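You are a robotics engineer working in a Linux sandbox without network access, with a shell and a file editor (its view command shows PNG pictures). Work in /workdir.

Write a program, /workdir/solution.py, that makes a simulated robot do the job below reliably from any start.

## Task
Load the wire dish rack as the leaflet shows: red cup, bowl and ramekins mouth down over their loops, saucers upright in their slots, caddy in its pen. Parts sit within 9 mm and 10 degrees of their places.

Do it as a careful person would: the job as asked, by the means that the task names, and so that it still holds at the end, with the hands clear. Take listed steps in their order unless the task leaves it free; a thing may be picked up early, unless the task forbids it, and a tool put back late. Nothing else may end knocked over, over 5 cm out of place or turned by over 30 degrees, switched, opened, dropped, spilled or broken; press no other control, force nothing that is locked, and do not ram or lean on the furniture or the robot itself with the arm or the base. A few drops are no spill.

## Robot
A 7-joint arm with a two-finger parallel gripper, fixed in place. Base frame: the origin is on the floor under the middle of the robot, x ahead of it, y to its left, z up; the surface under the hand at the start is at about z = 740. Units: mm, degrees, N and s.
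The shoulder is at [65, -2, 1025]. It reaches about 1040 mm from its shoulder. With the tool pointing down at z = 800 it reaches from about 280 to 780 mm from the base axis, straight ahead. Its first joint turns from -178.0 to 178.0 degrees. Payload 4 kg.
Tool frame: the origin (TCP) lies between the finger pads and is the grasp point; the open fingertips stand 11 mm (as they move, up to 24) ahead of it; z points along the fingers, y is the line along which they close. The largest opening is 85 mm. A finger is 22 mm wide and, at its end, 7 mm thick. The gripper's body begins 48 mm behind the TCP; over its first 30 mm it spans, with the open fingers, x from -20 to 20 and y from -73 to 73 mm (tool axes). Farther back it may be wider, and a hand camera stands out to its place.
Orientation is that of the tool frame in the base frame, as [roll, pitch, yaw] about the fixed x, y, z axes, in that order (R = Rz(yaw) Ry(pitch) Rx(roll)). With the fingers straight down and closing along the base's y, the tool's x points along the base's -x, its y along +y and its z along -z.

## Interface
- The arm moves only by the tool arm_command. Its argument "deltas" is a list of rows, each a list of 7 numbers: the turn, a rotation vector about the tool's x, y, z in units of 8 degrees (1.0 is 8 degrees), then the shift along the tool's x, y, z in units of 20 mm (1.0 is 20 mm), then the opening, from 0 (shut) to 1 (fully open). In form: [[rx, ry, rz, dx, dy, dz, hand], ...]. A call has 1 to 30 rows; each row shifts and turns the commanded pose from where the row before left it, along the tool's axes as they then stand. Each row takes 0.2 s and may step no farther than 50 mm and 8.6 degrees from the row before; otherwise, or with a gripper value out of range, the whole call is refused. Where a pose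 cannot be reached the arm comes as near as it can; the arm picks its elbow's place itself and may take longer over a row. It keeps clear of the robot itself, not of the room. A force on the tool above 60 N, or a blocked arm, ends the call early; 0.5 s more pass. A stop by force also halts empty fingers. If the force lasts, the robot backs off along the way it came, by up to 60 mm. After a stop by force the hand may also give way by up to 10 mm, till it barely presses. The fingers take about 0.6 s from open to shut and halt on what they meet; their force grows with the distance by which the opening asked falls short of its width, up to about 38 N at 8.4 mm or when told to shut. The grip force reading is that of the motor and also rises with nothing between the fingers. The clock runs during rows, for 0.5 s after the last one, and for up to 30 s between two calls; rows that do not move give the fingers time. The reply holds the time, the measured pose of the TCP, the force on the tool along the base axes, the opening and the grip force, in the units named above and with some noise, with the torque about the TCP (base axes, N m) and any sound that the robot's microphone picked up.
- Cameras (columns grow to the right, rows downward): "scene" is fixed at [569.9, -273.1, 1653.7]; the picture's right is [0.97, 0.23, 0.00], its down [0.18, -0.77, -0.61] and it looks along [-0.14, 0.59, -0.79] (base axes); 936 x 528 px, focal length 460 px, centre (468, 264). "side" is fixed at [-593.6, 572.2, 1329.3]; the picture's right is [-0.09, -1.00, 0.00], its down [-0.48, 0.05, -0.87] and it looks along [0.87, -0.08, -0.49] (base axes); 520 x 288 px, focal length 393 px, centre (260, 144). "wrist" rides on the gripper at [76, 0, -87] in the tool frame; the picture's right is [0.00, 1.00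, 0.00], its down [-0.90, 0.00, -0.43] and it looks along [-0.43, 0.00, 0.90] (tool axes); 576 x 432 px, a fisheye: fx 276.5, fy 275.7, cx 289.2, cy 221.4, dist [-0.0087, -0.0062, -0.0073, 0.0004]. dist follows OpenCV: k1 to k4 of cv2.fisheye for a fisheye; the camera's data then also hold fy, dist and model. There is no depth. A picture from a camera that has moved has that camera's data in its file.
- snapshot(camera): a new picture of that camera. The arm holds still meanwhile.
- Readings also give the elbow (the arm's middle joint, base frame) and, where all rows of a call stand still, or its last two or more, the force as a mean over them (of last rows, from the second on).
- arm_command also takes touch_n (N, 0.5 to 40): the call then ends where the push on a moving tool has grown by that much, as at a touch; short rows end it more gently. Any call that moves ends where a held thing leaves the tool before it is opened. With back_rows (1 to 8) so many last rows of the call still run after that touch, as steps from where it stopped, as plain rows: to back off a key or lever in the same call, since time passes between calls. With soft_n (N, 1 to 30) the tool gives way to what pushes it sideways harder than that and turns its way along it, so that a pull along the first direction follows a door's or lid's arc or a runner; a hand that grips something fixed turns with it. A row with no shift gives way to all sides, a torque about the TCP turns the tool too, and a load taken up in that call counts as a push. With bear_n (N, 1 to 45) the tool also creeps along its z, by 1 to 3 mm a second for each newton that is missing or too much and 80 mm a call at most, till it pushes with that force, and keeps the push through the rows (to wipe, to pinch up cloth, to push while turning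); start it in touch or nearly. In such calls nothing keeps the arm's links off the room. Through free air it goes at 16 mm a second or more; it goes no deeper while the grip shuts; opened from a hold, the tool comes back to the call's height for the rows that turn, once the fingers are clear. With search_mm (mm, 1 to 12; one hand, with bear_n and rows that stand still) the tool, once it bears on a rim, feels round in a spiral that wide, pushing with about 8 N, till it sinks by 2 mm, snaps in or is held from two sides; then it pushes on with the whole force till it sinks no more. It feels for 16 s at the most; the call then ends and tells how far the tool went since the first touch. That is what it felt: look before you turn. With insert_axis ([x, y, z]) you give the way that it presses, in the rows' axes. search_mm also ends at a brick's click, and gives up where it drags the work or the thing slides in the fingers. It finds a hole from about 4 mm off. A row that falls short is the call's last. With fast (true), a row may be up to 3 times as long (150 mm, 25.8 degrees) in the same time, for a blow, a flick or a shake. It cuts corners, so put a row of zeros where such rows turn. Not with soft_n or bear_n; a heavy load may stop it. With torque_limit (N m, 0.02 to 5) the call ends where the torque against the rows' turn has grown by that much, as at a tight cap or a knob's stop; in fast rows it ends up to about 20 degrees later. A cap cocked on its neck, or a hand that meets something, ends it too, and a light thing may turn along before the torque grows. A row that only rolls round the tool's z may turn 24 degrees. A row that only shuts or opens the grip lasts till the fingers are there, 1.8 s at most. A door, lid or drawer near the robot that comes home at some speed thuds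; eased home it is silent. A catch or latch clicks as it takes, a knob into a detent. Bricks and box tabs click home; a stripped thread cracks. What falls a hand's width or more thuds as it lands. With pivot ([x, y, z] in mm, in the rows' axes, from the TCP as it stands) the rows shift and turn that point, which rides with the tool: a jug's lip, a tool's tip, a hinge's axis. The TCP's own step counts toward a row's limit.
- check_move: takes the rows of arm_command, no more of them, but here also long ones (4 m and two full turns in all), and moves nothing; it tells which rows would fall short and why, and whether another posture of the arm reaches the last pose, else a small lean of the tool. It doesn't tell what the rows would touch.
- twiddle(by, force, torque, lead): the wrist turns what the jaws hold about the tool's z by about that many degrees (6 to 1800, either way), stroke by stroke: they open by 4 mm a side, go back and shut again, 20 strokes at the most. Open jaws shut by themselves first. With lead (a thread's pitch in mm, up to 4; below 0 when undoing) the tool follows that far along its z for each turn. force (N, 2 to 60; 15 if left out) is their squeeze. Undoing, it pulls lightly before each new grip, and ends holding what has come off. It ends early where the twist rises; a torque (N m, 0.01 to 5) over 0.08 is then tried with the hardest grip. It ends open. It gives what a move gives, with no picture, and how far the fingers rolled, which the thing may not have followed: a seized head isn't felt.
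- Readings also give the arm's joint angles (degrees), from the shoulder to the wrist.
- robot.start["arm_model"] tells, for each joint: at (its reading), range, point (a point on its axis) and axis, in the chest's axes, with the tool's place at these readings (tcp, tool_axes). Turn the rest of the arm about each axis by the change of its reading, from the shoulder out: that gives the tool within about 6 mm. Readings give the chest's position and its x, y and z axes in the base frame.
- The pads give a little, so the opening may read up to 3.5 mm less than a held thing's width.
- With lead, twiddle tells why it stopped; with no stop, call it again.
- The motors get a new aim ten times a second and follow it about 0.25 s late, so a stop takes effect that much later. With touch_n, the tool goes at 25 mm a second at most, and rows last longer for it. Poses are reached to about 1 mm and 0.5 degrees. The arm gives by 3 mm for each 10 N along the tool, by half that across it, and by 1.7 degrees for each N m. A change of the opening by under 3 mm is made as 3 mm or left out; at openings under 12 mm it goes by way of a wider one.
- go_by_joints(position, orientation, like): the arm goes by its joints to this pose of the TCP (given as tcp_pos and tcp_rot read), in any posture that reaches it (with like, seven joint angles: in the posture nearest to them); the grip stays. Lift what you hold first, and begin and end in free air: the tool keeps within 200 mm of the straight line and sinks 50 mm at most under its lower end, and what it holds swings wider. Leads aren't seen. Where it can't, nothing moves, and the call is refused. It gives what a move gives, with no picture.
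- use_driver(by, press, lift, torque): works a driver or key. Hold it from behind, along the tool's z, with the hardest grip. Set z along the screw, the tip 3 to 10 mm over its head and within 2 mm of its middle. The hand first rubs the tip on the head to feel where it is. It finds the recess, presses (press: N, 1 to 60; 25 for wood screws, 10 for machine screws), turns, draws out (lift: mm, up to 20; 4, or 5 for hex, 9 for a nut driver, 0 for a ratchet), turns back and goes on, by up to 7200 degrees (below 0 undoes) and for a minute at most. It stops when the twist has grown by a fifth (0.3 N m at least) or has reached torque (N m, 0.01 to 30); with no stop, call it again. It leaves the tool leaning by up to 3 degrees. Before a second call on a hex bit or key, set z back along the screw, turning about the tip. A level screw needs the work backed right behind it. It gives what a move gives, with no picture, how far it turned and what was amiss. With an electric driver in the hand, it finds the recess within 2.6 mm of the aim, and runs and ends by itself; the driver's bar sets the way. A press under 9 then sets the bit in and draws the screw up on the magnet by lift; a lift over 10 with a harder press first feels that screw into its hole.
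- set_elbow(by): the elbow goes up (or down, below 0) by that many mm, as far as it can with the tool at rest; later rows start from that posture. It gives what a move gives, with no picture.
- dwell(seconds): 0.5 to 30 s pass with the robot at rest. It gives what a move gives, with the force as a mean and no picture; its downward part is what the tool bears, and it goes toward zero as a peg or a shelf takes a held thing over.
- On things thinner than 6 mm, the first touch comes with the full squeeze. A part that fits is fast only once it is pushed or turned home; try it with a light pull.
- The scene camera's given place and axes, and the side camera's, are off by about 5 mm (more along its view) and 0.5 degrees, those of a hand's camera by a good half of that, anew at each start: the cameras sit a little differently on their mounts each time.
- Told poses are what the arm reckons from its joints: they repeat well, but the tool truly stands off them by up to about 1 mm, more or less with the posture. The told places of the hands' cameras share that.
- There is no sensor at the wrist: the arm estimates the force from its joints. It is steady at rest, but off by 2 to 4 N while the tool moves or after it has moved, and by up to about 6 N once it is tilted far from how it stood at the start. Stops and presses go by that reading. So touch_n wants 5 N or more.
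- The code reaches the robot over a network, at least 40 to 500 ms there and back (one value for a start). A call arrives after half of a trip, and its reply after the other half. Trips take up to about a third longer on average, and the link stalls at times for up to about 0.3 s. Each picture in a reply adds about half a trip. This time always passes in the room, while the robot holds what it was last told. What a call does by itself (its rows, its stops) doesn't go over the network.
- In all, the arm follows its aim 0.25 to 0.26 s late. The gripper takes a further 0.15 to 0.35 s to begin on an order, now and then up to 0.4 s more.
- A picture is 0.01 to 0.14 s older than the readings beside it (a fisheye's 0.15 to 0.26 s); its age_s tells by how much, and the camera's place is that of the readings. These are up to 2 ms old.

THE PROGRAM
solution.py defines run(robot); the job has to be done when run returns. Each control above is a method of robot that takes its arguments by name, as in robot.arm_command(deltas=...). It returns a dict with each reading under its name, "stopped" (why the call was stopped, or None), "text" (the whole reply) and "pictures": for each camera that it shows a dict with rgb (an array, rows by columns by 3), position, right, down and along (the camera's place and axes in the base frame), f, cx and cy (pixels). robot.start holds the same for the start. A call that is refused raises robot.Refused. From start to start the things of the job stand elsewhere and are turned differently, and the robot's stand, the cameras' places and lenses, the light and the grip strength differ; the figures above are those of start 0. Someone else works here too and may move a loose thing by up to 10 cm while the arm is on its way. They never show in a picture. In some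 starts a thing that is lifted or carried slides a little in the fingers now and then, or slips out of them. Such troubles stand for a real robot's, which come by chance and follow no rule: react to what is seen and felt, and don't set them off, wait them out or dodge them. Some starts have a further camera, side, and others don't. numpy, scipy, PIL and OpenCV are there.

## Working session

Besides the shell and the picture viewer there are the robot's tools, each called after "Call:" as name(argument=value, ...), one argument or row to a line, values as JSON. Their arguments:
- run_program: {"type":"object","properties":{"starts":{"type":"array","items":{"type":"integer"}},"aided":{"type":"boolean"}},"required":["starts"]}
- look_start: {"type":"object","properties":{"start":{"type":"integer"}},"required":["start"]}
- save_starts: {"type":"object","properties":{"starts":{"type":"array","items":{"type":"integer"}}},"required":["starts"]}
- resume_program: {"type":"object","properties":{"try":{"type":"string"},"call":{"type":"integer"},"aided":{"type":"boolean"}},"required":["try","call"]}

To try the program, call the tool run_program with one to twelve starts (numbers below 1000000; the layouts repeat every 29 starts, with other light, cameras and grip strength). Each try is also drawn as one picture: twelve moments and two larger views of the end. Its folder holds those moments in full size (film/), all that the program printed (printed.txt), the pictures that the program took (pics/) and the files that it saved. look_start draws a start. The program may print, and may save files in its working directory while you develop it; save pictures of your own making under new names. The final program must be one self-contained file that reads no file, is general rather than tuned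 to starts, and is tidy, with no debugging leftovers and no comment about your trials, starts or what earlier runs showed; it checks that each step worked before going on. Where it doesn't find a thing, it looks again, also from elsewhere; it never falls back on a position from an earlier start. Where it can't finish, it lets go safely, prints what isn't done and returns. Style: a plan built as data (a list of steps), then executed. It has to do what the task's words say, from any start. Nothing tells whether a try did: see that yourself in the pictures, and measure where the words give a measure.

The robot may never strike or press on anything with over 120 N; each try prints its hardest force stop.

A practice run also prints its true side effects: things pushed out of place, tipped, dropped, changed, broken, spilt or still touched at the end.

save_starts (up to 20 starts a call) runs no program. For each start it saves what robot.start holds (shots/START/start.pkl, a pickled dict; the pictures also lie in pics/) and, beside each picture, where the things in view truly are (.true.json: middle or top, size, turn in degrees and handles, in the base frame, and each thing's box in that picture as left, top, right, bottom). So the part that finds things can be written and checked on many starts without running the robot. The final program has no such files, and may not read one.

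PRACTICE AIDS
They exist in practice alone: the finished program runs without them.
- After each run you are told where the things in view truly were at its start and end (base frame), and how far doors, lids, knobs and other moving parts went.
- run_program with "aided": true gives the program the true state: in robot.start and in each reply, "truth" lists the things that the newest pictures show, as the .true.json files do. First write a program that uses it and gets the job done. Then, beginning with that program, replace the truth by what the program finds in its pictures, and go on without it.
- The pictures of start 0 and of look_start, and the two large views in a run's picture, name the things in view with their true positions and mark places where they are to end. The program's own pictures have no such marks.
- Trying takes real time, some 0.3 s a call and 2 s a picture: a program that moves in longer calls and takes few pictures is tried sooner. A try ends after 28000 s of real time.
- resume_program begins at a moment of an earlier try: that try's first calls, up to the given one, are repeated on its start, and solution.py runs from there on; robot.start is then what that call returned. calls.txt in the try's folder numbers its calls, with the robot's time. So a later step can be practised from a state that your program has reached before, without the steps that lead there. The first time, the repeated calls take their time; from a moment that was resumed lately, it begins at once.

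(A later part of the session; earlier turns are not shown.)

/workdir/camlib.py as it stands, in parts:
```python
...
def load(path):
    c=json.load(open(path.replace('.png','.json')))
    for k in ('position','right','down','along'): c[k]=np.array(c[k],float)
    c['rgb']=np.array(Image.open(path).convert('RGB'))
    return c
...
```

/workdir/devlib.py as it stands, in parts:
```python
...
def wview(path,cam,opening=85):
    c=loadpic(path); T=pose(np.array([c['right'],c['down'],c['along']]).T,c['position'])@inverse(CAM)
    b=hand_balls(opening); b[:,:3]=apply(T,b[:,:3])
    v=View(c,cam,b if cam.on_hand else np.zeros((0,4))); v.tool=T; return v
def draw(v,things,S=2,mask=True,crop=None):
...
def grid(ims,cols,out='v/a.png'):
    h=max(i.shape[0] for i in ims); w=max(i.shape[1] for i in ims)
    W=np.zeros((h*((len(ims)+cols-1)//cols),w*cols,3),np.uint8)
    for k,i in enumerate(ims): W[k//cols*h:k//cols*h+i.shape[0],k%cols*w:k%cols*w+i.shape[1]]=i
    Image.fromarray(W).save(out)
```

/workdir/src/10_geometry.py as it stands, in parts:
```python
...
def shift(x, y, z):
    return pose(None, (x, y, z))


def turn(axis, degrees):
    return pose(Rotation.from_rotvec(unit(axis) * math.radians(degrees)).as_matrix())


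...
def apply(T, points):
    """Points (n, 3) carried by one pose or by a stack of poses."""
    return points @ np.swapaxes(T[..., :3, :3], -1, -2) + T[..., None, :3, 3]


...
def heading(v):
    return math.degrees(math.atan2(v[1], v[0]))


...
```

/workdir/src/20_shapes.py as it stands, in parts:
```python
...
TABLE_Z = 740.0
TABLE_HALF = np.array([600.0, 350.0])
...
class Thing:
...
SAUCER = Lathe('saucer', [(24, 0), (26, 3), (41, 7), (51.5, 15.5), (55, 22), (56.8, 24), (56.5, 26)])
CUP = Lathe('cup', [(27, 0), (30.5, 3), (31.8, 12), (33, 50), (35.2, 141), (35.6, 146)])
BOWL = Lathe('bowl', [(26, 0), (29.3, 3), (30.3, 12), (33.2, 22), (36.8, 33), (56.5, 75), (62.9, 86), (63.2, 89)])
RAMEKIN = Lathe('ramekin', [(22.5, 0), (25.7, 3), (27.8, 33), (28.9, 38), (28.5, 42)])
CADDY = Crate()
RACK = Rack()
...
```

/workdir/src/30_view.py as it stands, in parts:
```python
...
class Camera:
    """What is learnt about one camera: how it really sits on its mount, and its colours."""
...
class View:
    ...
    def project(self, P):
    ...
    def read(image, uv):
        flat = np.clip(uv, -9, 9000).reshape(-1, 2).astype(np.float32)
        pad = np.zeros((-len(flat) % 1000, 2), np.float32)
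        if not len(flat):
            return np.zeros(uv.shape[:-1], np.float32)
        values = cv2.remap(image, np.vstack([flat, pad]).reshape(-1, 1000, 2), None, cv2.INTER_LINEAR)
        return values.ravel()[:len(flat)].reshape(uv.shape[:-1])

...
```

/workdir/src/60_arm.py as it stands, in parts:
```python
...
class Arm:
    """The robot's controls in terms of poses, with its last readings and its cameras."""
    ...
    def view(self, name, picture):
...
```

Call:
run_program(
  starts=[0,1,4,8,9,14,17,18,22,23,24,28],
  aided=true,
)

```text
start 0: the program ran to its end; ended at 37 s after 20 calls; force stops 0; side effects: none; picture: runs/006_start0/film.png
truly, at the start (base frame, mm): wire dish rack middle [370.0, 303.0, 782.0], turned -51.0 degrees; red cup middle [257.0, 609.0, 813.0], turned -1.0 degrees; red bowl middle [186.0, 787.0, 785.0], turned -56.0 degrees; red ramekin middle [160.0, 491.0, 761.0], turned -167.0 degrees; red saucer middle [546.0, 39.0, 753.0], turned 83.0 degrees; red ramekin middle [50.0, 544.0, 761.0], turned -117.0 degrees; red saucer middle [662.0, 175.0, 753.0], turned -103.0 degrees; spoon caddy middle [-29.0, 628.0, 789.0], turned -127.0 degrees
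truly, at the end (base frame, mm): wire dish rack middle [370.0, 303.0, 782.0], turned -51.0 degrees; red cup middle [257.0, 609.0, 813.0], turned -1.0 degrees; red bowl middle [186.0, 787.0, 785.0], turned -56.0 degrees; red ramekin middle [160.0, 491.0, 761.0], turned -167.0 degrees; red saucer middle [546.0, 39.0, 753.0], turned 83.0 degrees; red ramekin middle [50.0, 544.0, 761.0], turned -117.0 degrees; red saucer middle [662.0, 175.0, 753.0], turned -103.0 degrees; spoon caddy middle [-29.0, 628.0, 789.0], turned -127.0 degrees; rack leaflet middle [670.0, 480.0, 873.0], turned -37.0 degrees
[[83. 28.  0. 56. -0. 96. 84.]] [3.69750437e-08] [20.94237537]
[[49. 23.  0. 64. -0. 93. 85.]] [2.18836471e-08] [23.78507363]
[[12. 20.  0. 68. -0. 92. 89.]] [1.73260366e-08] [25.07627249]
[[-25.  21.   0.  67.  -0.  92.  93.]] [1.81727942e-08] [24.81236316]
[[-61.  25.   0.  61.  -0.  94.  96.]] [2.55011671e-08] [22.98389836]
[[44. 16.  0. 75. -0. 88. 85.]] [1.19805964e-08] [28.58882885]
[[ 44.  28.   0. 103.  -0.  49.  85.]] [9.70056841e-09] [41.69228163]
[[44. 22.  0. 96. -0. 62. -5.]] [7.88180478e-09] [48.81474526]
[[ 44.  28.   0. 103.   0.  49. -95.]] [6.2808474e-09] [41.62296151]

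start 1: the program ran to its end; ended at 44 s after 20 calls; force stops 0; side effects: none; picture: runs/006_start1/film.png
truly, at the start (base frame, mm): wire dish rack middle [470.0, -186.0, 782.0], turned -102.0 degrees; red cup middle [530.0, 136.0, 813.0], turned 127.0 degrees; red bowl middle [560.0, 338.0, 785.0], turned -45.0 degrees; red ramekin middle [403.0, 103.0, 761.0], turned 176.0 degrees; red saucer middle [337.0, -514.0, 753.0], turned -30.0 degrees; red ramekin middle [352.0, 201.0, 761.0], turned 175.0 degrees; red saucer middle [579.0, -497.0, 753.0], turned 96.0 degrees; spoon caddy middle [362.0, 332.0, 789.0], turned 158.0 degrees
truly, at the end (base frame, mm): wire dish rack middle [470.0, -186.0, 782.0], turned -102.0 degrees; red cup middle [530.0, 136.0, 813.0], turned 127.0 degrees; red bowl middle [560.0, 338.0, 785.0], turned -45.0 degrees; red ramekin middle [403.0, 103.0, 761.0], turned 176.0 degrees; red saucer middle [337.0, -514.0, 753.0], turned -30.0 degrees; red ramekin middle [352.0, 201.0, 761.0], turned 175.0 degrees; red saucer middle [579.0, -497.0, 753.0], turned 96.0 degrees; spoon caddy middle [362.0, 332.0, 789.0], turned 158.0 degrees; rack leaflet middle [806.0, -213.0, 873.0], turned -86.0 degrees
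[[-61.  25.   0.  61.  -0.  94.  96.]] [7.60196888e-09] [23.044842]
[[-25.  21.   0.  67.  -0.  92.  93.]] [5.85775794e-09] [24.86366885]
[[12. 20.  0. 68. -0. 92. 89.]] [5.72600426e-09] [25.12794552]
[[49. 23.  0. 64. -0. 93. 85.]] [7.09192893e-09] [23.84649695]
[[83. 28.  0. 56. -0. 96. 84.]] [1.13200692e-08] [21.02635801]
[[-25.  19.   0.  72.  -0.  89.  93.]] [4.7839607e-09] [27.67265625]
[[-25.  30.   0. 100.  -0.  50.  93.]] [4.89580413e-09] [45.00546835]
[[-25.  24.   0.  93.   0.  63.   3.]] [4.96258021e-09] [52.16319646]
[[-25.  30.   0. 100.  -0.  50. -87.]] [6.56189503e-09] [44.99479023]

start 4: the program ran to its end; ended at 47 s after 20 calls; force stops 0; side effects: none; picture: runs/006_start4/film.png
truly, at the start (base frame, mm): wire dish rack middle [413.0, -86.0, 782.0], turned 89.0 degrees; red cup middle [596.0, 275.0, 813.0], turned -59.0 degrees; red bowl middle [613.0, 466.0, 785.0], turned -1.0 degrees; red ramekin middle [344.0, 242.0, 761.0], turned -154.0 degrees; red saucer middle [326.0, -379.0, 753.0], turned 45.0 degrees; red ramekin middle [355.0, 334.0, 761.0], turned -177.0 degrees; red saucer middle [507.0, -381.0, 753.0], turned 137.0 degrees; spoon caddy middle [362.0, 419.0, 789.0], turned -98.0 degrees; rack leaflet middle [675.0, -40.0, 873.0], turned -88.0 degrees
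truly, at the end (base frame, mm): wire dish rack middle [413.0, -86.0, 782.0], turned 89.0 degrees; red cup middle [596.0, 275.0, 813.0], turned -59.0 degrees; red bowl middle [613.0, 466.0, 785.0], turned -1.0 degrees; red ramekin middle [344.0, 242.0, 761.0], turned -154.0 degrees; red saucer middle [326.0, -379.0, 753.0], turned 45.0 degrees; red ramekin middle [355.0, 334.0, 761.0], turned -177.0 degrees; red saucer middle [507.0, -381.0, 753.0], turned 137.0 degrees; spoon caddy middle [362.0, 419.0, 789.0], turned -98.0 degrees; rack leaflet middle [675.0, -40.0, 873.0], turned -88.0 degrees
[[-61.  24.   0.  62.  -0.  94.  96.]] [1.30884259e-08] [22.98753226]
[[-25.  21.   0.  67.  -0.  92.  93.]] [9.82454438e-09] [24.78982749]
[[12. 20.  0. 68. -0. 92. 89.]] [9.39645732e-09] [25.0386579]
[[49. 23.  0. 64. -0. 93. 85.]] [1.14166321e-08] [23.74168296]
[[83. 28.  0. 56. -0. 96. 84.]] [1.79329252e-08] [20.90607851]
[[-14.   7.   0.  87.  -0.  86.  92.]] [4.67783567e-09] [31.16847475]
[[-14.  21.   0. 116.  -0.  43.  92.]] [1.36563888e-08] [28.81639942]
[[-14.  13.   0. 108.  -0.  58.   2.]] [8.74958191e-09] [36.51083291]
[[-14.  21.   0. 116.   0.  43. -88.]] [1.39063356e-08] [28.85649769]

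start 8: the program ran to its end; ended at 39 s after 19 calls; force stops 0; side effects: none; picture: runs/006_start8/film.png
truly, at the start (base frame, mm): wire dish rack middle [439.0, 242.0, 782.0], turned -40.0 degrees; red cup middle [173.0, 602.0, 813.0], turned -112.0 degrees; red bowl middle [242.0, 846.0, 785.0], turned 50.0 degrees; red ramekin middle [195.0, 378.0, 761.0], turned -135.0 degrees; red saucer middle [601.0, -12.0, 753.0], turned -156.0 degrees; red ramekin middle [124.0, 502.0, 761.0], turned -121.0 degrees; red saucer middle [734.0, 115.0, 753.0], turned 150.0 degrees; spoon caddy middle [-8.0, 555.0, 789.0], turned 109.0 degrees
truly, at the end (base frame, mm): wire dish rack middle [439.0, 242.0, 782.0], turned -40.0 degrees; red cup middle [173.0, 602.0, 813.0], turned -112.0 degrees; red bowl middle [242.0, 846.0, 785.0], turned 50.0 degrees; red ramekin middle [195.0, 378.0, 761.0], turned -135.0 degrees; red saucer middle [601.0, -12.0, 753.0], turned -156.0 degrees; red ramekin middle [124.0, 502.0, 761.0], turned -121.0 degrees; red saucer middle [734.0, 115.0, 753.0], turned 150.0 degrees; spoon caddy middle [-8.0, 555.0, 789.0], turned 109.0 degrees; rack leaflet middle [582.0, 594.0, 873.0], turned -55.0 degrees
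[[83. 28.  0. 56. -0. 96. 84.]] [3.37820452e-08] [20.9177039]
[[49. 23.  0. 64. -0. 93. 85.]] [1.92963862e-08] [23.75060701]
[[12. 21.  0. 68. -0. 92. 89.]] [1.47287438e-08] [25.04112717]
[[-25.  21.   0.  67.  -0.  92.  93.]] [1.49609765e-08] [24.78273715]
[[-61.  25.   0.  61.  -0.  94.  96.]] [2.06438896e-08] [22.96765334]
[[32. 19.  0. 72. -0. 89. 87.]] [1.21375846e-08] [27.62946697]
[[ 32.  30.  -0. 100.  -0.  50.  87.]] [8.3021977e-09] [44.93714534]
[[32. 24.  0. 93. -0. 63. -3.]] [1.03358786e-08] [52.03587065]
[[ 32.  30.   0. 100.   0.  50. -93.]] [7.23812164e-09] [44.81248531]

start 9: the program ran to its end; ended at 43 s after 19 calls; force stops 0; side effects: none; picture: runs/006_start9/film.png
truly, at the start (base frame, mm): wire dish rack middle [576.0, 244.0, 782.0], turned -48.0 degrees; red cup middle [213.0, 411.0, 813.0], turned 70.0 degrees; red bowl middle [375.0, 614.0, 785.0], turned 51.0 degrees; red ramekin middle [363.0, 419.0, 761.0], turned -143.0 degrees; red saucer middle [742.0, -46.0, 753.0], turned -81.0 degrees; red ramekin middle [278.0, 493.0, 761.0], turned -144.0 degrees; red saucer middle [887.0, 64.0, 753.0], turned 4.0 degrees; spoon caddy middle [176.0, 568.0, 789.0], turned -67.0 degrees
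truly, at the end (base frame, mm): wire dish rack middle [576.0, 244.0, 782.0], turned -48.0 degrees; red cup middle [213.0, 411.0, 813.0], turned 70.0 degrees; red bowl middle [375.0, 614.0, 785.0], turned 51.0 degrees; red ramekin middle [363.0, 419.0, 761.0], turned -143.0 degrees; red saucer middle [742.0, -46.0, 753.0], turned -81.0 degrees; red ramekin middle [278.0, 493.0, 761.0], turned -144.0 degrees; red saucer middle [887.0, 64.0, 753.0], turned 4.0 degrees; spoon caddy middle [176.0, 568.0, 789.0], turned -67.0 degrees; rack leaflet middle [740.0, 504.0, 873.0], turned -37.0 degrees
[[-61.  25.   0.  61.  -0.  94.  96.]] [2.13507421e-08] [22.94249939]
[[-25.  21.   0.  67.  -0.  92.  93.]] [1.55008604e-08] [24.76156745]
[[12. 20.  0. 68. -0. 92. 89.]] [1.47899234e-08] [25.02173754]
[[49. 23.  0. 64. -0. 93. 85.]] [1.84028759e-08] [23.7311901]
[[83. 28.  0. 56. -0. 96. 84.]] [3.02031604e-08] [20.89449271]
[[ 25.  39.   0.  39.  -0. 102.  88.]] [1.43898634e-07] [14.67339027]
[[25. 43. -0. 73. -0. 64. 88.]] [1.92767772e-08] [53.49840134]
[[25. 39. -0. 66. -0. 75. -2.]] [1.40731025e-08] [41.8695724]
[[ 25.  43.   0.  73.   0.  63. -92.]] [7.59349526e-09] [53.57611122]

start 14: the program ran to its end; ended at 50 s after 20 calls; force stops 0; side effects: none; picture: runs/006_start14/film.png
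truly, at the start (base frame, mm): wire dish rack middle [422.0, -175.0, 782.0], turned -88.0 degrees; red cup middle [299.0, 97.0, 813.0], turned 169.0 degrees; red bowl middle [566.0, 246.0, 785.0], turned -44.0 degrees; red ramekin middle [421.0, 73.0, 761.0], turned -172.0 degrees; red saucer middle [371.0, -536.0, 753.0], turned -90.0 degrees; red ramekin middle [390.0, 188.0, 761.0], turned 174.0 degrees; red saucer middle [600.0, -523.0, 753.0], turned -104.0 degrees; spoon caddy middle [391.0, 321.0, 789.0], turned 43.0 degrees
truly, at the end (base frame, mm): wire dish rack middle [422.0, -175.0, 782.0], turned -88.0 degrees; red cup middle [299.0, 97.0, 813.0], turned 169.0 degrees; red bowl middle [566.0, 246.0, 785.0], turned -44.0 degrees; red ramekin middle [421.0, 73.0, 761.0], turned -172.0 degrees; red saucer middle [371.0, -536.0, 753.0], turned -90.0 degrees; red ramekin middle [390.0, 188.0, 761.0], turned 174.0 degrees; red saucer middle [600.0, -523.0, 753.0], turned -104.0 degrees; spoon caddy middle [391.0, 321.0, 789.0], turned 43.0 degrees; rack leaflet middle [764.0, -102.0, 873.0], turned -93.0 degrees
[[-61.  25.   0.  62.  -0.  94.  96.]] [1.27883218e-08] [23.07030645]
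[[-25.  21.   0.  67.  -0.  92.  93.]] [9.55317909e-09] [24.8950974]
[[12. 20.  0. 68. -0. 92. 89.]] [8.75988109e-09] [25.16388006]
[[49. 23.  0. 64. -0. 93. 85.]] [9.86790677e-09] [23.88440966]
[[83. 28.  0. 56. -0. 96. 84.]] [1.41816187e-08] [21.06115259]
[[-26.  12.   0.  81.  -0.  87.  94.]] [6.08808705e-09] [30.10552825]
[[-26.  25.  -0. 109.  -0.  46.  94.]] [1.29724494e-08] [35.78386223]
[[-26.  18.   0. 102.   0.  60.   3.]] [4.6934964e-09] [43.10148401]
[[-26.  25.   0. 109.   0.  46. -87.]] [2.75761893e-09] [35.78590377]

start 17: the program ran to its end; ended at 44 s after 19 calls; force stops 0; side effects: none; picture: runs/006_start17/film.png
truly, at the start (base frame, mm): wire dish rack middle [476.0, -163.0, 782.0], turned -92.0 degrees; red cup middle [519.0, 95.0, 813.0], turned 28.0 degrees; red bowl middle [597.0, 288.0, 785.0], turned -157.0 degrees; red ramekin middle [384.0, 142.0, 761.0], turned 157.0 degrees; red saucer middle [399.0, -482.0, 753.0], turned -8.0 degrees; red ramekin middle [367.0, 259.0, 761.0], turned -142.0 degrees; red saucer middle [599.0, -461.0, 753.0], turned -82.0 degrees; spoon caddy middle [399.0, 379.0, 789.0], turned 33.0 degrees
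truly, at the end (base frame, mm): wire dish rack middle [476.0, -163.0, 782.0], turned -92.0 degrees; red cup middle [519.0, 95.0, 813.0], turned 28.0 degrees; red bowl middle [597.0, 288.0, 785.0], turned -157.0 degrees; red ramekin middle [384.0, 142.0, 761.0], turned 157.0 degrees; red saucer middle [399.0, -482.0, 753.0], turned -8.0 degrees; red ramekin middle [367.0, 259.0, 761.0], turned -142.0 degrees; red saucer middle [599.0, -461.0, 753.0], turned -82.0 degrees; spoon caddy middle [399.0, 379.0, 789.0], turned 33.0 degrees; rack leaflet middle [794.0, -100.0, 873.0], turned -97.0 degrees
[[83. 28.  0. 56.  0. 96. 84.]] [1.88084856e-08] [20.95469142]
[[49. 23.  0. 64.  0. 93. 85.]] [1.04601059e-08] [23.78212847]
[[12. 20.  0. 68. -0. 92. 89.]] [7.9287779e-09] [25.07011023]
[[-25.  21.   0.  67.  -0.  92.  93.]] [8.09971492e-09] [24.8115315]
[[-61.  25.   0.  61.   0.  94.  96.]] [1.12699836e-08] [22.99765656]
[[-22.  18.   0.  72.  -0.  89.  93.]] [6.01867122e-09] [27.82976595]
[[-22.  29.  -0. 101.   0.  50.  93.]] [5.04560034e-09] [44.35755696]
[[-22.  23.   0.  93.   0.  63.   3.]] [6.17398079e-09] [51.53043051]
[[-22.  29.  -0. 101.  -0.  50. -87.]] [7.22655564e-09] [44.32605979]

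start 18: the program ran to its end; ended at 47 s after 20 calls; force stops 0; side effects: none; picture: runs/006_start18/film.png
truly, at the start (base frame, mm): wire dish rack middle [480.0, -104.0, 782.0], turned -88.0 degrees; red cup middle [611.0, 301.0, 813.0], turned 122.0 degrees; red bowl middle [521.0, 458.0, 785.0], turned 78.0 degrees; red ramekin middle [417.0, 197.0, 761.0], turned -159.0 degrees; red saucer middle [384.0, -421.0, 753.0], turned 17.0 degrees; red ramekin middle [423.0, 312.0, 761.0], turned 177.0 degrees; red saucer middle [580.0, -422.0, 753.0], turned -78.0 degrees; spoon caddy middle [322.0, 418.0, 789.0], turned -82.0 degrees
truly, at the end (base frame, mm): wire dish rack middle [480.0, -104.0, 782.0], turned -88.0 degrees; red cup middle [611.0, 301.0, 813.0], turned 122.0 degrees; red bowl middle [521.0, 458.0, 785.0], turned 78.0 degrees; red ramekin middle [417.0, 197.0, 761.0], turned -159.0 degrees; red saucer middle [384.0, -421.0, 753.0], turned 17.0 degrees; red ramekin middle [423.0, 312.0, 761.0], turned 177.0 degrees; red saucer middle [580.0, -422.0, 753.0], turned -78.0 degrees; spoon caddy middle [322.0, 418.0, 789.0], turned -82.0 degrees; rack leaflet middle [751.0, -60.0, 873.0], turned -89.0 degrees
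[[-61.  24.   0.  62.  -0.  94.  96.]] [3.72649001e-09] [23.09725748]
[[-25.  21.   0.  67.  -0.  92.  93.]] [3.57258479e-09] [24.89172337]
[[12. 20.  0. 68. -0. 92. 89.]] [3.13161757e-09] [25.13736283]
[[49. 23.  0. 64. -0. 93. 85.]] [2.40106045e-09] [23.84276381]
[[83. 28.  0. 56.  0. 96. 84.]] [8.70047401e-10] [21.01528963]
[[-14.  16.   0.  75.  -0.  88.  92.]] [3.61354971e-09] [28.69152985]
[[-14.  28.   0. 104.  -0.  49.  92.]] [7.967988e-09] [41.45164291]
[[-14.  22.   0.  96.   0.  62.   2.]] [1.28122761e-09] [48.73129137]
[[-14.  28.   0. 103.  -0.  49. -88.]] [6.73600965e-09] [41.6496395]

start 22: the program ran to its end; ended at 35 s after 20 calls; force stops 0; side effects: none; picture: runs/006_start22/film.png
truly, at the start (base frame, mm): wire dish rack middle [378.0, 267.0, 782.0], turned 134.0 degrees; red cup middle [263.0, 637.0, 813.0], turned -97.0 degrees; red bowl middle [235.0, 820.0, 785.0], turned 126.0 degrees; red ramekin middle [188.0, 416.0, 761.0], turned -145.0 degrees; red saucer middle [580.0, 6.0, 753.0], turned -108.0 degrees; red ramekin middle [119.0, 547.0, 761.0], turned -146.0 degrees; red saucer middle [657.0, 167.0, 753.0], turned -48.0 degrees; spoon caddy middle [-10.0, 541.0, 789.0], turned -44.0 degrees
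truly, at the end (base frame, mm): wire dish rack middle [378.0, 267.0, 782.0], turned 134.0 degrees; red cup middle [263.0, 637.0, 813.0], turned -97.0 degrees; red bowl middle [235.0, 820.0, 785.0], turned 126.0 degrees; red ramekin middle [188.0, 416.0, 761.0], turned -145.0 degrees; red saucer middle [580.0, 6.0, 753.0], turned -108.0 degrees; red ramekin middle [119.0, 547.0, 761.0], turned -146.0 degrees; red saucer middle [657.0, 167.0, 753.0], turned -48.0 degrees; spoon caddy middle [-10.0, 541.0, 789.0], turned -44.0 degrees; rack leaflet middle [733.0, 417.0, 873.0], turned -60.0 degrees
[[83. 28.  0. 56.  0. 96. 84.]] [2.61245014e-09] [20.98897847]
[[49. 23.  0. 64.  0. 93. 85.]] [1.01193831e-09] [23.8215771]
[[12. 20.  0. 68.  0. 92. 89.]] [1.01732455e-09] [25.11776846]
[[-25.  21.   0.  67.   0.  92.  93.]] [1.04925106e-09] [24.87002402]
[[-61.  24.   0.  62.   0.  94.  96.]] [1.27045231e-09] [23.06849052]
[[40. 14.  0. 79.  0. 87. 85.]] [1.56784686e-09] [29.51724911]
[[ 40.  26.   0. 107.   0.  47.  85.]] [5.43822043e-09] [38.18573255]
[[40. 19.  0. 99.  0. 61. -5.]] [3.79836106e-09] [45.5994532]
[[ 40.  26.  -0. 107.  -0.  47. -95.]] [1.10229178e-08] [38.30762783]

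start 23: the program ran to its end; ended at 49 s after 20 calls; force stops 0; side effects: none; picture: runs/006_start23/film.png
truly, at the start (base frame, mm): wire dish rack middle [438.0, -165.0, 782.0], turned -5.0 degrees; red cup middle [721.0, 134.0, 813.0], turned -136.0 degrees; red bowl middle [645.0, 300.0, 785.0], turned -99.0 degrees; red ramekin middle [367.0, 139.0, 761.0], turned -145.0 degrees; red saucer middle [347.0, -437.0, 753.0], turned -142.0 degrees; red ramekin middle [363.0, 265.0, 761.0], turned -173.0 degrees; red saucer middle [569.0, -483.0, 753.0], turned -3.0 degrees; spoon caddy middle [416.0, 372.0, 789.0], turned 5.0 degrees; rack leaflet middle [810.0, -204.0, 873.0], turned -91.0 degrees
truly, at the end (base frame, mm): wire dish rack middle [438.0, -165.0, 782.0], turned -5.0 degrees; red cup middle [721.0, 134.0, 813.0], turned -136.0 degrees; red bowl middle [645.0, 300.0, 785.0], turned -99.0 degrees; red ramekin middle [367.0, 139.0, 761.0], turned -145.0 degrees; red saucer middle [347.0, -437.0, 753.0], turned -142.0 degrees; red ramekin middle [363.0, 265.0, 761.0], turned -173.0 degrees; red saucer middle [569.0, -483.0, 753.0], turned -3.0 degrees; spoon caddy middle [416.0, 372.0, 789.0], turned 5.0 degrees; rack leaflet middle [810.0, -204.0, 873.0], turned -91.0 degrees
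[[-61.  24.   0.  62.   0.  94.  96.]] [1.02273177e-08] [23.06630917]
[[-25.  21.   0.  67.   0.  92.  93.]] [7.73461723e-09] [24.86687914]
[[12. 20.  0. 68.  0. 92. 89.]] [7.41856137e-09] [25.1132395]
[[49. 23.  0. 64.  0. 93. 85.]] [9.02997816e-09] [23.81409558]
[[83. 28.  0. 56.  0. 96. 84.]] [1.40986995e-08] [20.97723824]
[[-24.  13.   0.  79.   0.  87.  93.]] [4.75135417e-09] [29.65000844]
[[-24.  26.   0. 107.   0.  47.  93.]] [7.21290843e-09] [37.65755752]
[[-24.  19.   0. 100.  -0.  61.   3.]] [5.24354196e-09] [44.98778879]
[[-24.  26.   0. 107.  -0.  47. -87.]] [8.83240201e-09] [37.71450828]

start 24: the program ran to its end; ended at 46 s after 20 calls; force stops 0; side effects: none; picture: runs/006_start24/film.png
truly, at the start (base frame, mm): wire dish rack middle [438.0, -227.0, 782.0], turned -176.0 degrees; red cup middle [579.0, 27.0, 813.0], turned 20.0 degrees; red bowl middle [628.0, 187.0, 785.0], turned 55.0 degrees; red ramekin middle [348.0, 98.0, 761.0], turned 153.0 degrees; red saucer middle [356.0, -474.0, 753.0], turned -6.0 degrees; red ramekin middle [424.0, 199.0, 761.0], turned 178.0 degrees; red saucer middle [523.0, -544.0, 753.0], turned 119.0 degrees; spoon caddy middle [325.0, 335.0, 789.0], turned -45.0 degrees
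truly, at the end (base frame, mm): wire dish rack middle [438.0, -227.0, 782.0], turned -176.0 degrees; red cup middle [579.0, 27.0, 813.0], turned 20.0 degrees; red bowl middle [628.0, 187.0, 785.0], turned 55.0 degrees; red ramekin middle [348.0, 98.0, 761.0], turned 153.0 degrees; red saucer middle [356.0, -474.0, 753.0], turned -6.0 degrees; red ramekin middle [424.0, 199.0, 761.0], turned 178.0 degrees; red saucer middle [523.0, -544.0, 753.0], turned 119.0 degrees; spoon caddy middle [325.0, 335.0, 789.0], turned -45.0 degrees; rack leaflet middle [778.0, -211.0, 873.0], turned -92.0 degrees
[[-61.  24.   0.  62.  -0.  94.  96.]] [4.86587511e-09] [23.03728927]
[[-25.  21.   0.  67.  -0.  92.  93.]] [4.15183526e-09] [24.84020569]
[[12. 20.  0. 68. -0. 92. 89.]] [3.86679946e-09] [25.09164305]
[[49. 23.  0. 64. -0. 93. 85.]] [4.00022809e-09] [23.7998011]
[[83. 28.  0. 56. -0. 96. 84.]] [4.45547319e-09] [20.97196594]
[[-31.  17.   0.  74.  -0.  89.  94.]] [3.69488591e-09] [28.19950786]
[[-31.  29.   0. 102.  -0.  49.  94.]] [6.34816145e-09] [43.10196645]
[[-31.  23.   0.  95.   0.  63.   4.]] [2.9906039e-09] [50.34626801]
[[-31.  29.   0. 102.  -0.  50. -86.]] [6.89784425e-09] [43.20769142]

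start 28: the program ran to its end; ended at 44 s after 20 calls; force stops 0; side effects: none; picture: runs/006_start28/film.png
truly, at the start (base frame, mm): wire dish rack middle [469.0, -168.0, 782.0], turned -90.0 degrees; red cup middle [529.0, 74.0, 813.0], turned -86.0 degrees; red bowl middle [687.0, 300.0, 785.0], turned 131.0 degrees; red ramekin middle [417.0, 149.0, 761.0], turned -164.0 degrees; red saucer middle [317.0, -459.0, 753.0], turned -83.0 degrees; red ramekin middle [391.0, 237.0, 761.0], turned -155.0 degrees; red saucer middle [507.0, -464.0, 753.0], turned 33.0 degrees; spoon caddy middle [415.0, 355.0, 789.0], turned 138.0 degrees
truly, at the end (base frame, mm): wire dish rack middle [469.0, -168.0, 782.0], turned -90.0 degrees; red cup middle [529.0, 74.0, 813.0], turned -86.0 degrees; red bowl middle [687.0, 300.0, 785.0], turned 131.0 degrees; red ramekin middle [417.0, 149.0, 761.0], turned -164.0 degrees; red saucer middle [317.0, -459.0, 753.0], turned -83.0 degrees; red ramekin middle [391.0, 237.0, 761.0], turned -155.0 degrees; red saucer middle [507.0, -464.0, 753.0], turned 33.0 degrees; spoon caddy middle [415.0, 355.0, 789.0], turned 138.0 degrees; rack leaflet middle [760.0, -66.0, 873.0], turned -98.0 degrees
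[[-61.  25.   0.  61.  -0.  94.  96.]] [1.76352226e-08] [22.98587239]
[[-25.  21.   0.  67.  -0.  92.  93.]] [1.28861395e-08] [24.80670829]
[[12. 20.  0. 68. -0. 92. 89.]] [1.22938862e-08] [25.06962003]
[[49. 23.  0. 64. -0. 93. 85.]] [1.51948723e-08] [23.78308327]
[[83. 28.  0. 56. -0. 96. 84.]] [2.47036111e-08] [20.95278255]
[[-23.  18.   0.  73.  -0.  89.  93.]] [9.47689611e-09] [28.0993071]
[[-23.  29.   0. 102.  -0.  50.  93.]] [7.75518002e-09] [43.42718019]
[[-23.  23.   0.  94.  -0.  63.   3.]] [6.03658578e-09] [50.5467951]
[[-22.  29.   0. 102.  -0.  50. -87.]] [4.98127205e-09] [43.37889015]
```

```bash
ls /workdir/runs
```

```text
003_start5
004_start19
005_start12
006_start0
006_start1
006_start14
006_start17
006_start18
006_start22
006_start23
006_start24
006_start28
006_start4
006_start8
006_start9
```

```bash
cd /workdir; cat >> devlib.py <<'E'
KINDS={'wire dish rack':RACK,'red cup':CUP,'red bowl':BOWL,'red ramekin':RAMEKIN,'red saucer':SAUCER,'spoon caddy':CADDY}
class FakeRobot:
    def __init__(self,start): self.start=start
def survey_data(n):
    start,log=pickle.load(open(f'/workdir/runs/006_start{n}/log.pkl','rb'))
    arm=Arm(FakeRobot(start)); V={'start':[arm.view(k,p) for k,p in start['pictures'].items()],'over':[],'rack':[]}
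    for tag,cam,pic,T,op,q,tr in log:
        arm.T,arm.q,arm.opening=T,q,op; V[tag].append(arm.view(cam,pic))
    truth=[Thing(KINDS[t['name']],shift(*t['centre'][:2],740)@turn(Z,t['yaw'])) for t in start['truth'] if t['name'] in KINDS]
    return arm,V,truth
E
cat > t1.py <<'E'
from devlib import *
arm,V,truth=survey_data(int(sys.argv[1]))
grid([draw(v,[],S=1) for v in V['over'][:5]+V['rack']],3)
E
python3 t1.py 22
```

```text
(no output)
```

View /workdir/v/a.png

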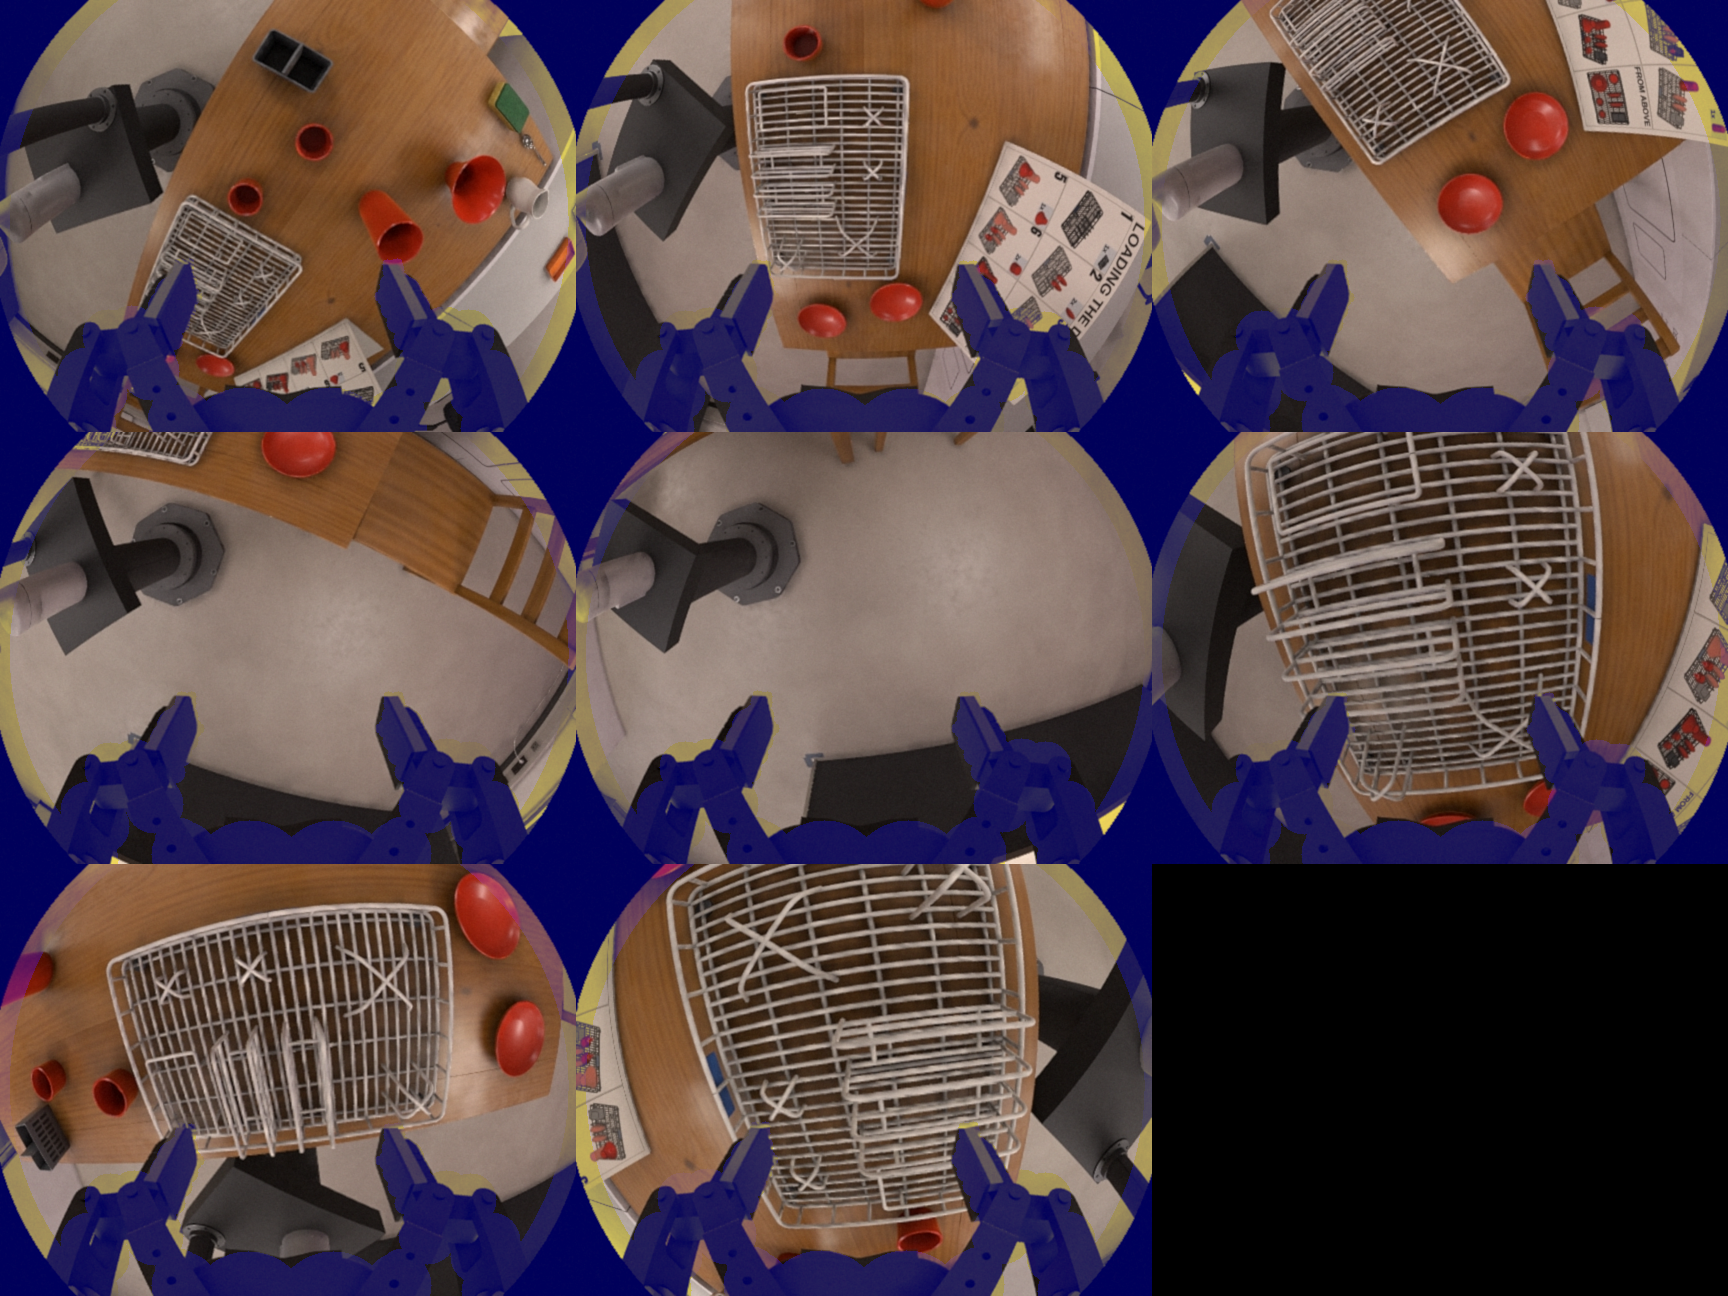

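```bash
cd /workdir; cat > src/65_find.py <<'E'


# ---------------------------------------------------------------- finding things

def lattice(half, step):
    """Level points round the origin, as rows (along y) by columns (along x) by 3."""
    x, y = np.meshgrid(*(np.arange(-(h // step), h // step + 1) * step for h in half))
    return np.dstack([x, y, np.zeros(x.shape)]).astype(float)


def spread(views, image, P):
    """Each view's image at these points, and how freely it sees them."""
    uv = [view.project(P) for view in views]
    return (np.array([view.read(image(view), u) for view, u in zip(views, uv)]),
            np.array([view.read(view.open, u) for view, u in zip(views, uv)]))


def is_wood(view):
    return ((view.wood > 0.35) & (view.wood < 1.6)).astype(np.float32)


def find_table(views):
    """The pose of the table's top, with x along its length."""
    best = (-1, None)
    for yaw in range(0, 180, 2):
        frame = shift(400, 100, TABLE_Z) @ turn(Z, yaw)
        cells = lattice((1100, 900), 20)
        wood, seen = spread(views, is_wood, apply(frame, cells))
        share = ((wood * seen).sum(0) + 0.05) / (seen.sum(0) + 0.2)
        score = cv2.boxFilter(share, -1, tuple(int(h / 10) + 1 for h in TABLE_HALF), borderType=cv2.BORDER_CONSTANT)
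        if score.max() > best[0]:
            best = (score.max(), frame @ shift(*cells.reshape(-1, 3)[score.argmax()]))
    return best[1]


def ridges(view):
    """How much each pixel stands out as part of a thin bright line."""
    return cv2.morphologyEx(view.blue, cv2.MORPH_TOPHAT, np.ones((7, 7), np.uint8)) / view.level
E
cat > t1.py <<'E'
from devlib import *
import time
ims=[]
for n in map(int,sys.argv[1:]):
    arm,V,truth=survey_data(n); t=time.time()
    T0=find_table(V['start']); T=find_table(V['start']+V['over']); print(n,time.time()-t,T0[:3,3],heading(T0[:3,0]),T[:3,3],heading(T[:3,0]))
    P=apply(T,lattice((700,420),4)); W=V['over'][:5]
    wood,seen=spread(W,is_wood,P); a=(wood*seen).max(0)
    a=np.dstack([a*255,a*255,(seen.max(0)<.5)*255]).astype(np.uint8).copy()
    cv2.rectangle(a,(25,17),(325,192),(255,0,0))
    wood,seen=spread(V['start']+V['over'],is_wood,P); b=(wood*seen).max(0)
    b=np.dstack([b*255,b*255,(seen.max(0)<.5)*255]).astype(np.uint8).copy()
    r,seen=spread(W,ridges,P+[0,0,42]); c=np.clip((r*seen).sum(0)/(seen.sum(0)+.01)*400,0,255).astype(np.uint8)
    ims+=[a,b,np.dstack([c,c,c])]
grid(ims,6)
E
python3 t1.py 0 1 4 8 9 14 17 18 22 23 24 28
```

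```text
0 0.5987176895141602 [349.98 501.87 740.  ] 129.99999999986997 [364.74 510.8  740.  ] 133.999999999866
1 0.5989720821380615 [560. -40. 740.] 89.99999999990999 [580. -40. 740.] 89.99999999990999
4 0.6159441471099854 [520. 100. 740.] 89.99999999990999 [520. 100. 740.] 89.99999999990999
8 0.6207342147827148 [420.31 453.25 740.  ] 133.999999999866 [406.42 467.64 740.  ] 133.999999999866
9 0.6231014728546143 [578.14 428.43 740.  ] 135.999999999864 [578.14 428.43 740.  ] 135.999999999864
14 0.6175479888916016 [560. -60. 740.] 89.99999999990999 [580. -40. 740.] 89.99999999990999
17 0.5967252254486084 [560.  -0. 740.] 89.99999999990999 [560.  -0. 740.] 89.99999999990999
18 0.613539457321167 [560.  60. 740.] 89.99999999990999 [560.  60. 740.] 89.99999999990999
22 0.598473310470581 [393.58 467.64 740.  ] 135.999999999864 [393.58 467.64 740.  ] 135.999999999864
23 0.600153923034668 [557.11  14.46 740.  ] 87.99999999991198 [560.  -0. 740.] 89.99999999990999
24 0.6037025451660156 [535.03 -44.8  740.  ] 87.99999999991198 [555.02 -45.5  740.  ] 87.99999999991198
28 0.6605398654937744 [543.84  49.91 740.  ] 93.999999999906 [580.  20. 740.] 89.99999999990999
```

View /workdir/v/a.png

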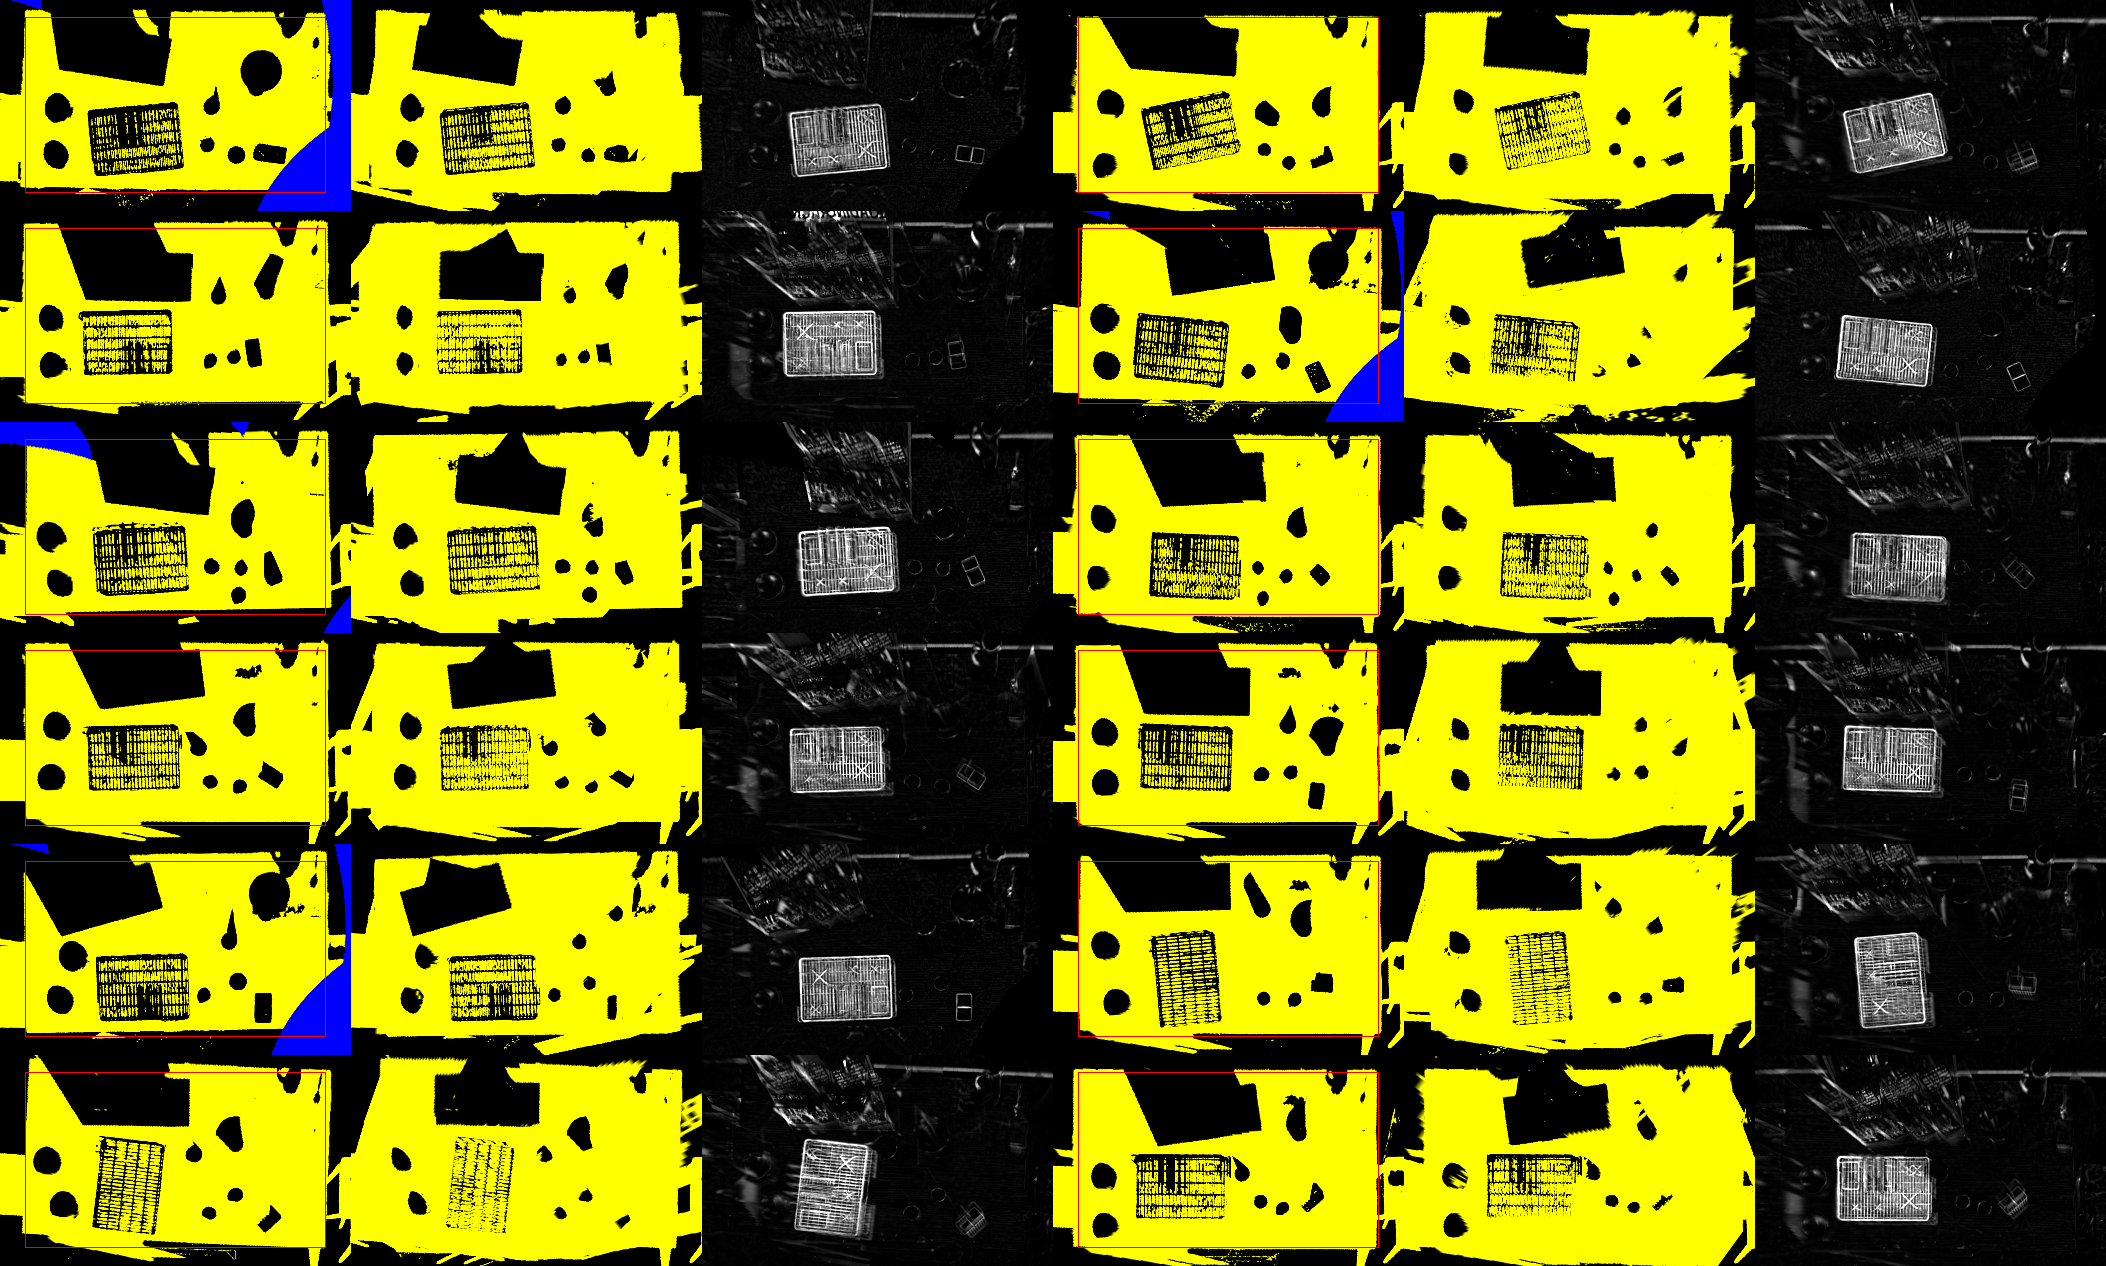

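```bash
cd /workdir; cat > t1.py <<'E'
from devlib import *
cam=Camera(True); ims=[]
for n in (63,68,73):
    v=wview(f'runs/004_start19/pics/{n:03d}_wrist.png',cam); print(v.level); ims.append(v.raw)
    if n==73: v73=v
g=lambda a:np.dstack([np.clip(a*255,0,255).astype(np.uint8)]*3)
arm,V,truth=survey_data(1); v=V['rack'][1]
ims+=[g(v73.blue/v73.level/1.5),g(v73.wood),g(v.blue/v.level/1.5)]
grid(ims,3)
for n in (0,1,4,8,9,14,17,18,22,23,24,28):
    arm,V,truth=survey_data(n); c=[t for t in truth if t.shape is CADDY][0]; r=[t for t in truth if t.shape is RACK][0]
    b,s=spread(V['over'][:5],lambda v:v.blue/v.level,apply(c.T,CADDY.edges[:,:3]))
    w,s2=spread(V['rack'],lambda v:v.blue/v.level,apply(r.T,RACK.points))
    t=[np.median((v.blue/v.level)[v.wood>.6]) for v in V['rack']]
    print(n,np.percentile(b[s>.9],[10,50,90,99]),np.percentile(w[s2>.9],[10,50,90]),np.round(t,2))
E
python3 t1.py
```

```text
140.1371612548828
134.20785522460938
150.41134643554688
0 [0.08 0.44 0.58 0.75] [0.43 1.16 1.8 ] [0.42 0.42 0.46]
1 [0.24 0.54 0.8  0.86] [1.03 1.44 1.79] [0.36 0.47 0.37]
4 [0.16 0.53 0.72 0.94] [0.86 1.59 2.53] [0.48 0.42 0.47]
8 [0.12 0.45 0.66 0.76] [0.55 1.17 1.75] [0.37 0.47 0.4 ]
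9 [0.15 0.53 0.79 0.87] [0.36 1.27 1.89] [0.37 0.42 0.47]
14 [0.2  0.49 0.74 0.81] [0.26 0.95 1.57] [0.35 0.41 0.42]
17 [0.27 0.47 0.69 0.79] [0.48 1.23 1.71] [0.42 0.49 0.43]
18 [0.17 0.52 0.77 0.86] [0.38 1.33 2.12] [0.47 0.45 0.47]
22 [0.06 0.45 0.71 0.78] [0.99 1.41 1.86] [0.4  0.45 0.49]
23 [0.27 0.52 0.71 0.83] [1.02 1.41 1.84] [0.41 0.51 0.4 ]
24 [0.18 0.48 0.79 0.98] [0.37 1.09 1.92] [0.46 0.45 0.34]
28 [0.19 0.52 0.8  0.89] [0.8  1.5  2.08] [0.4  0.47 0.43]
```

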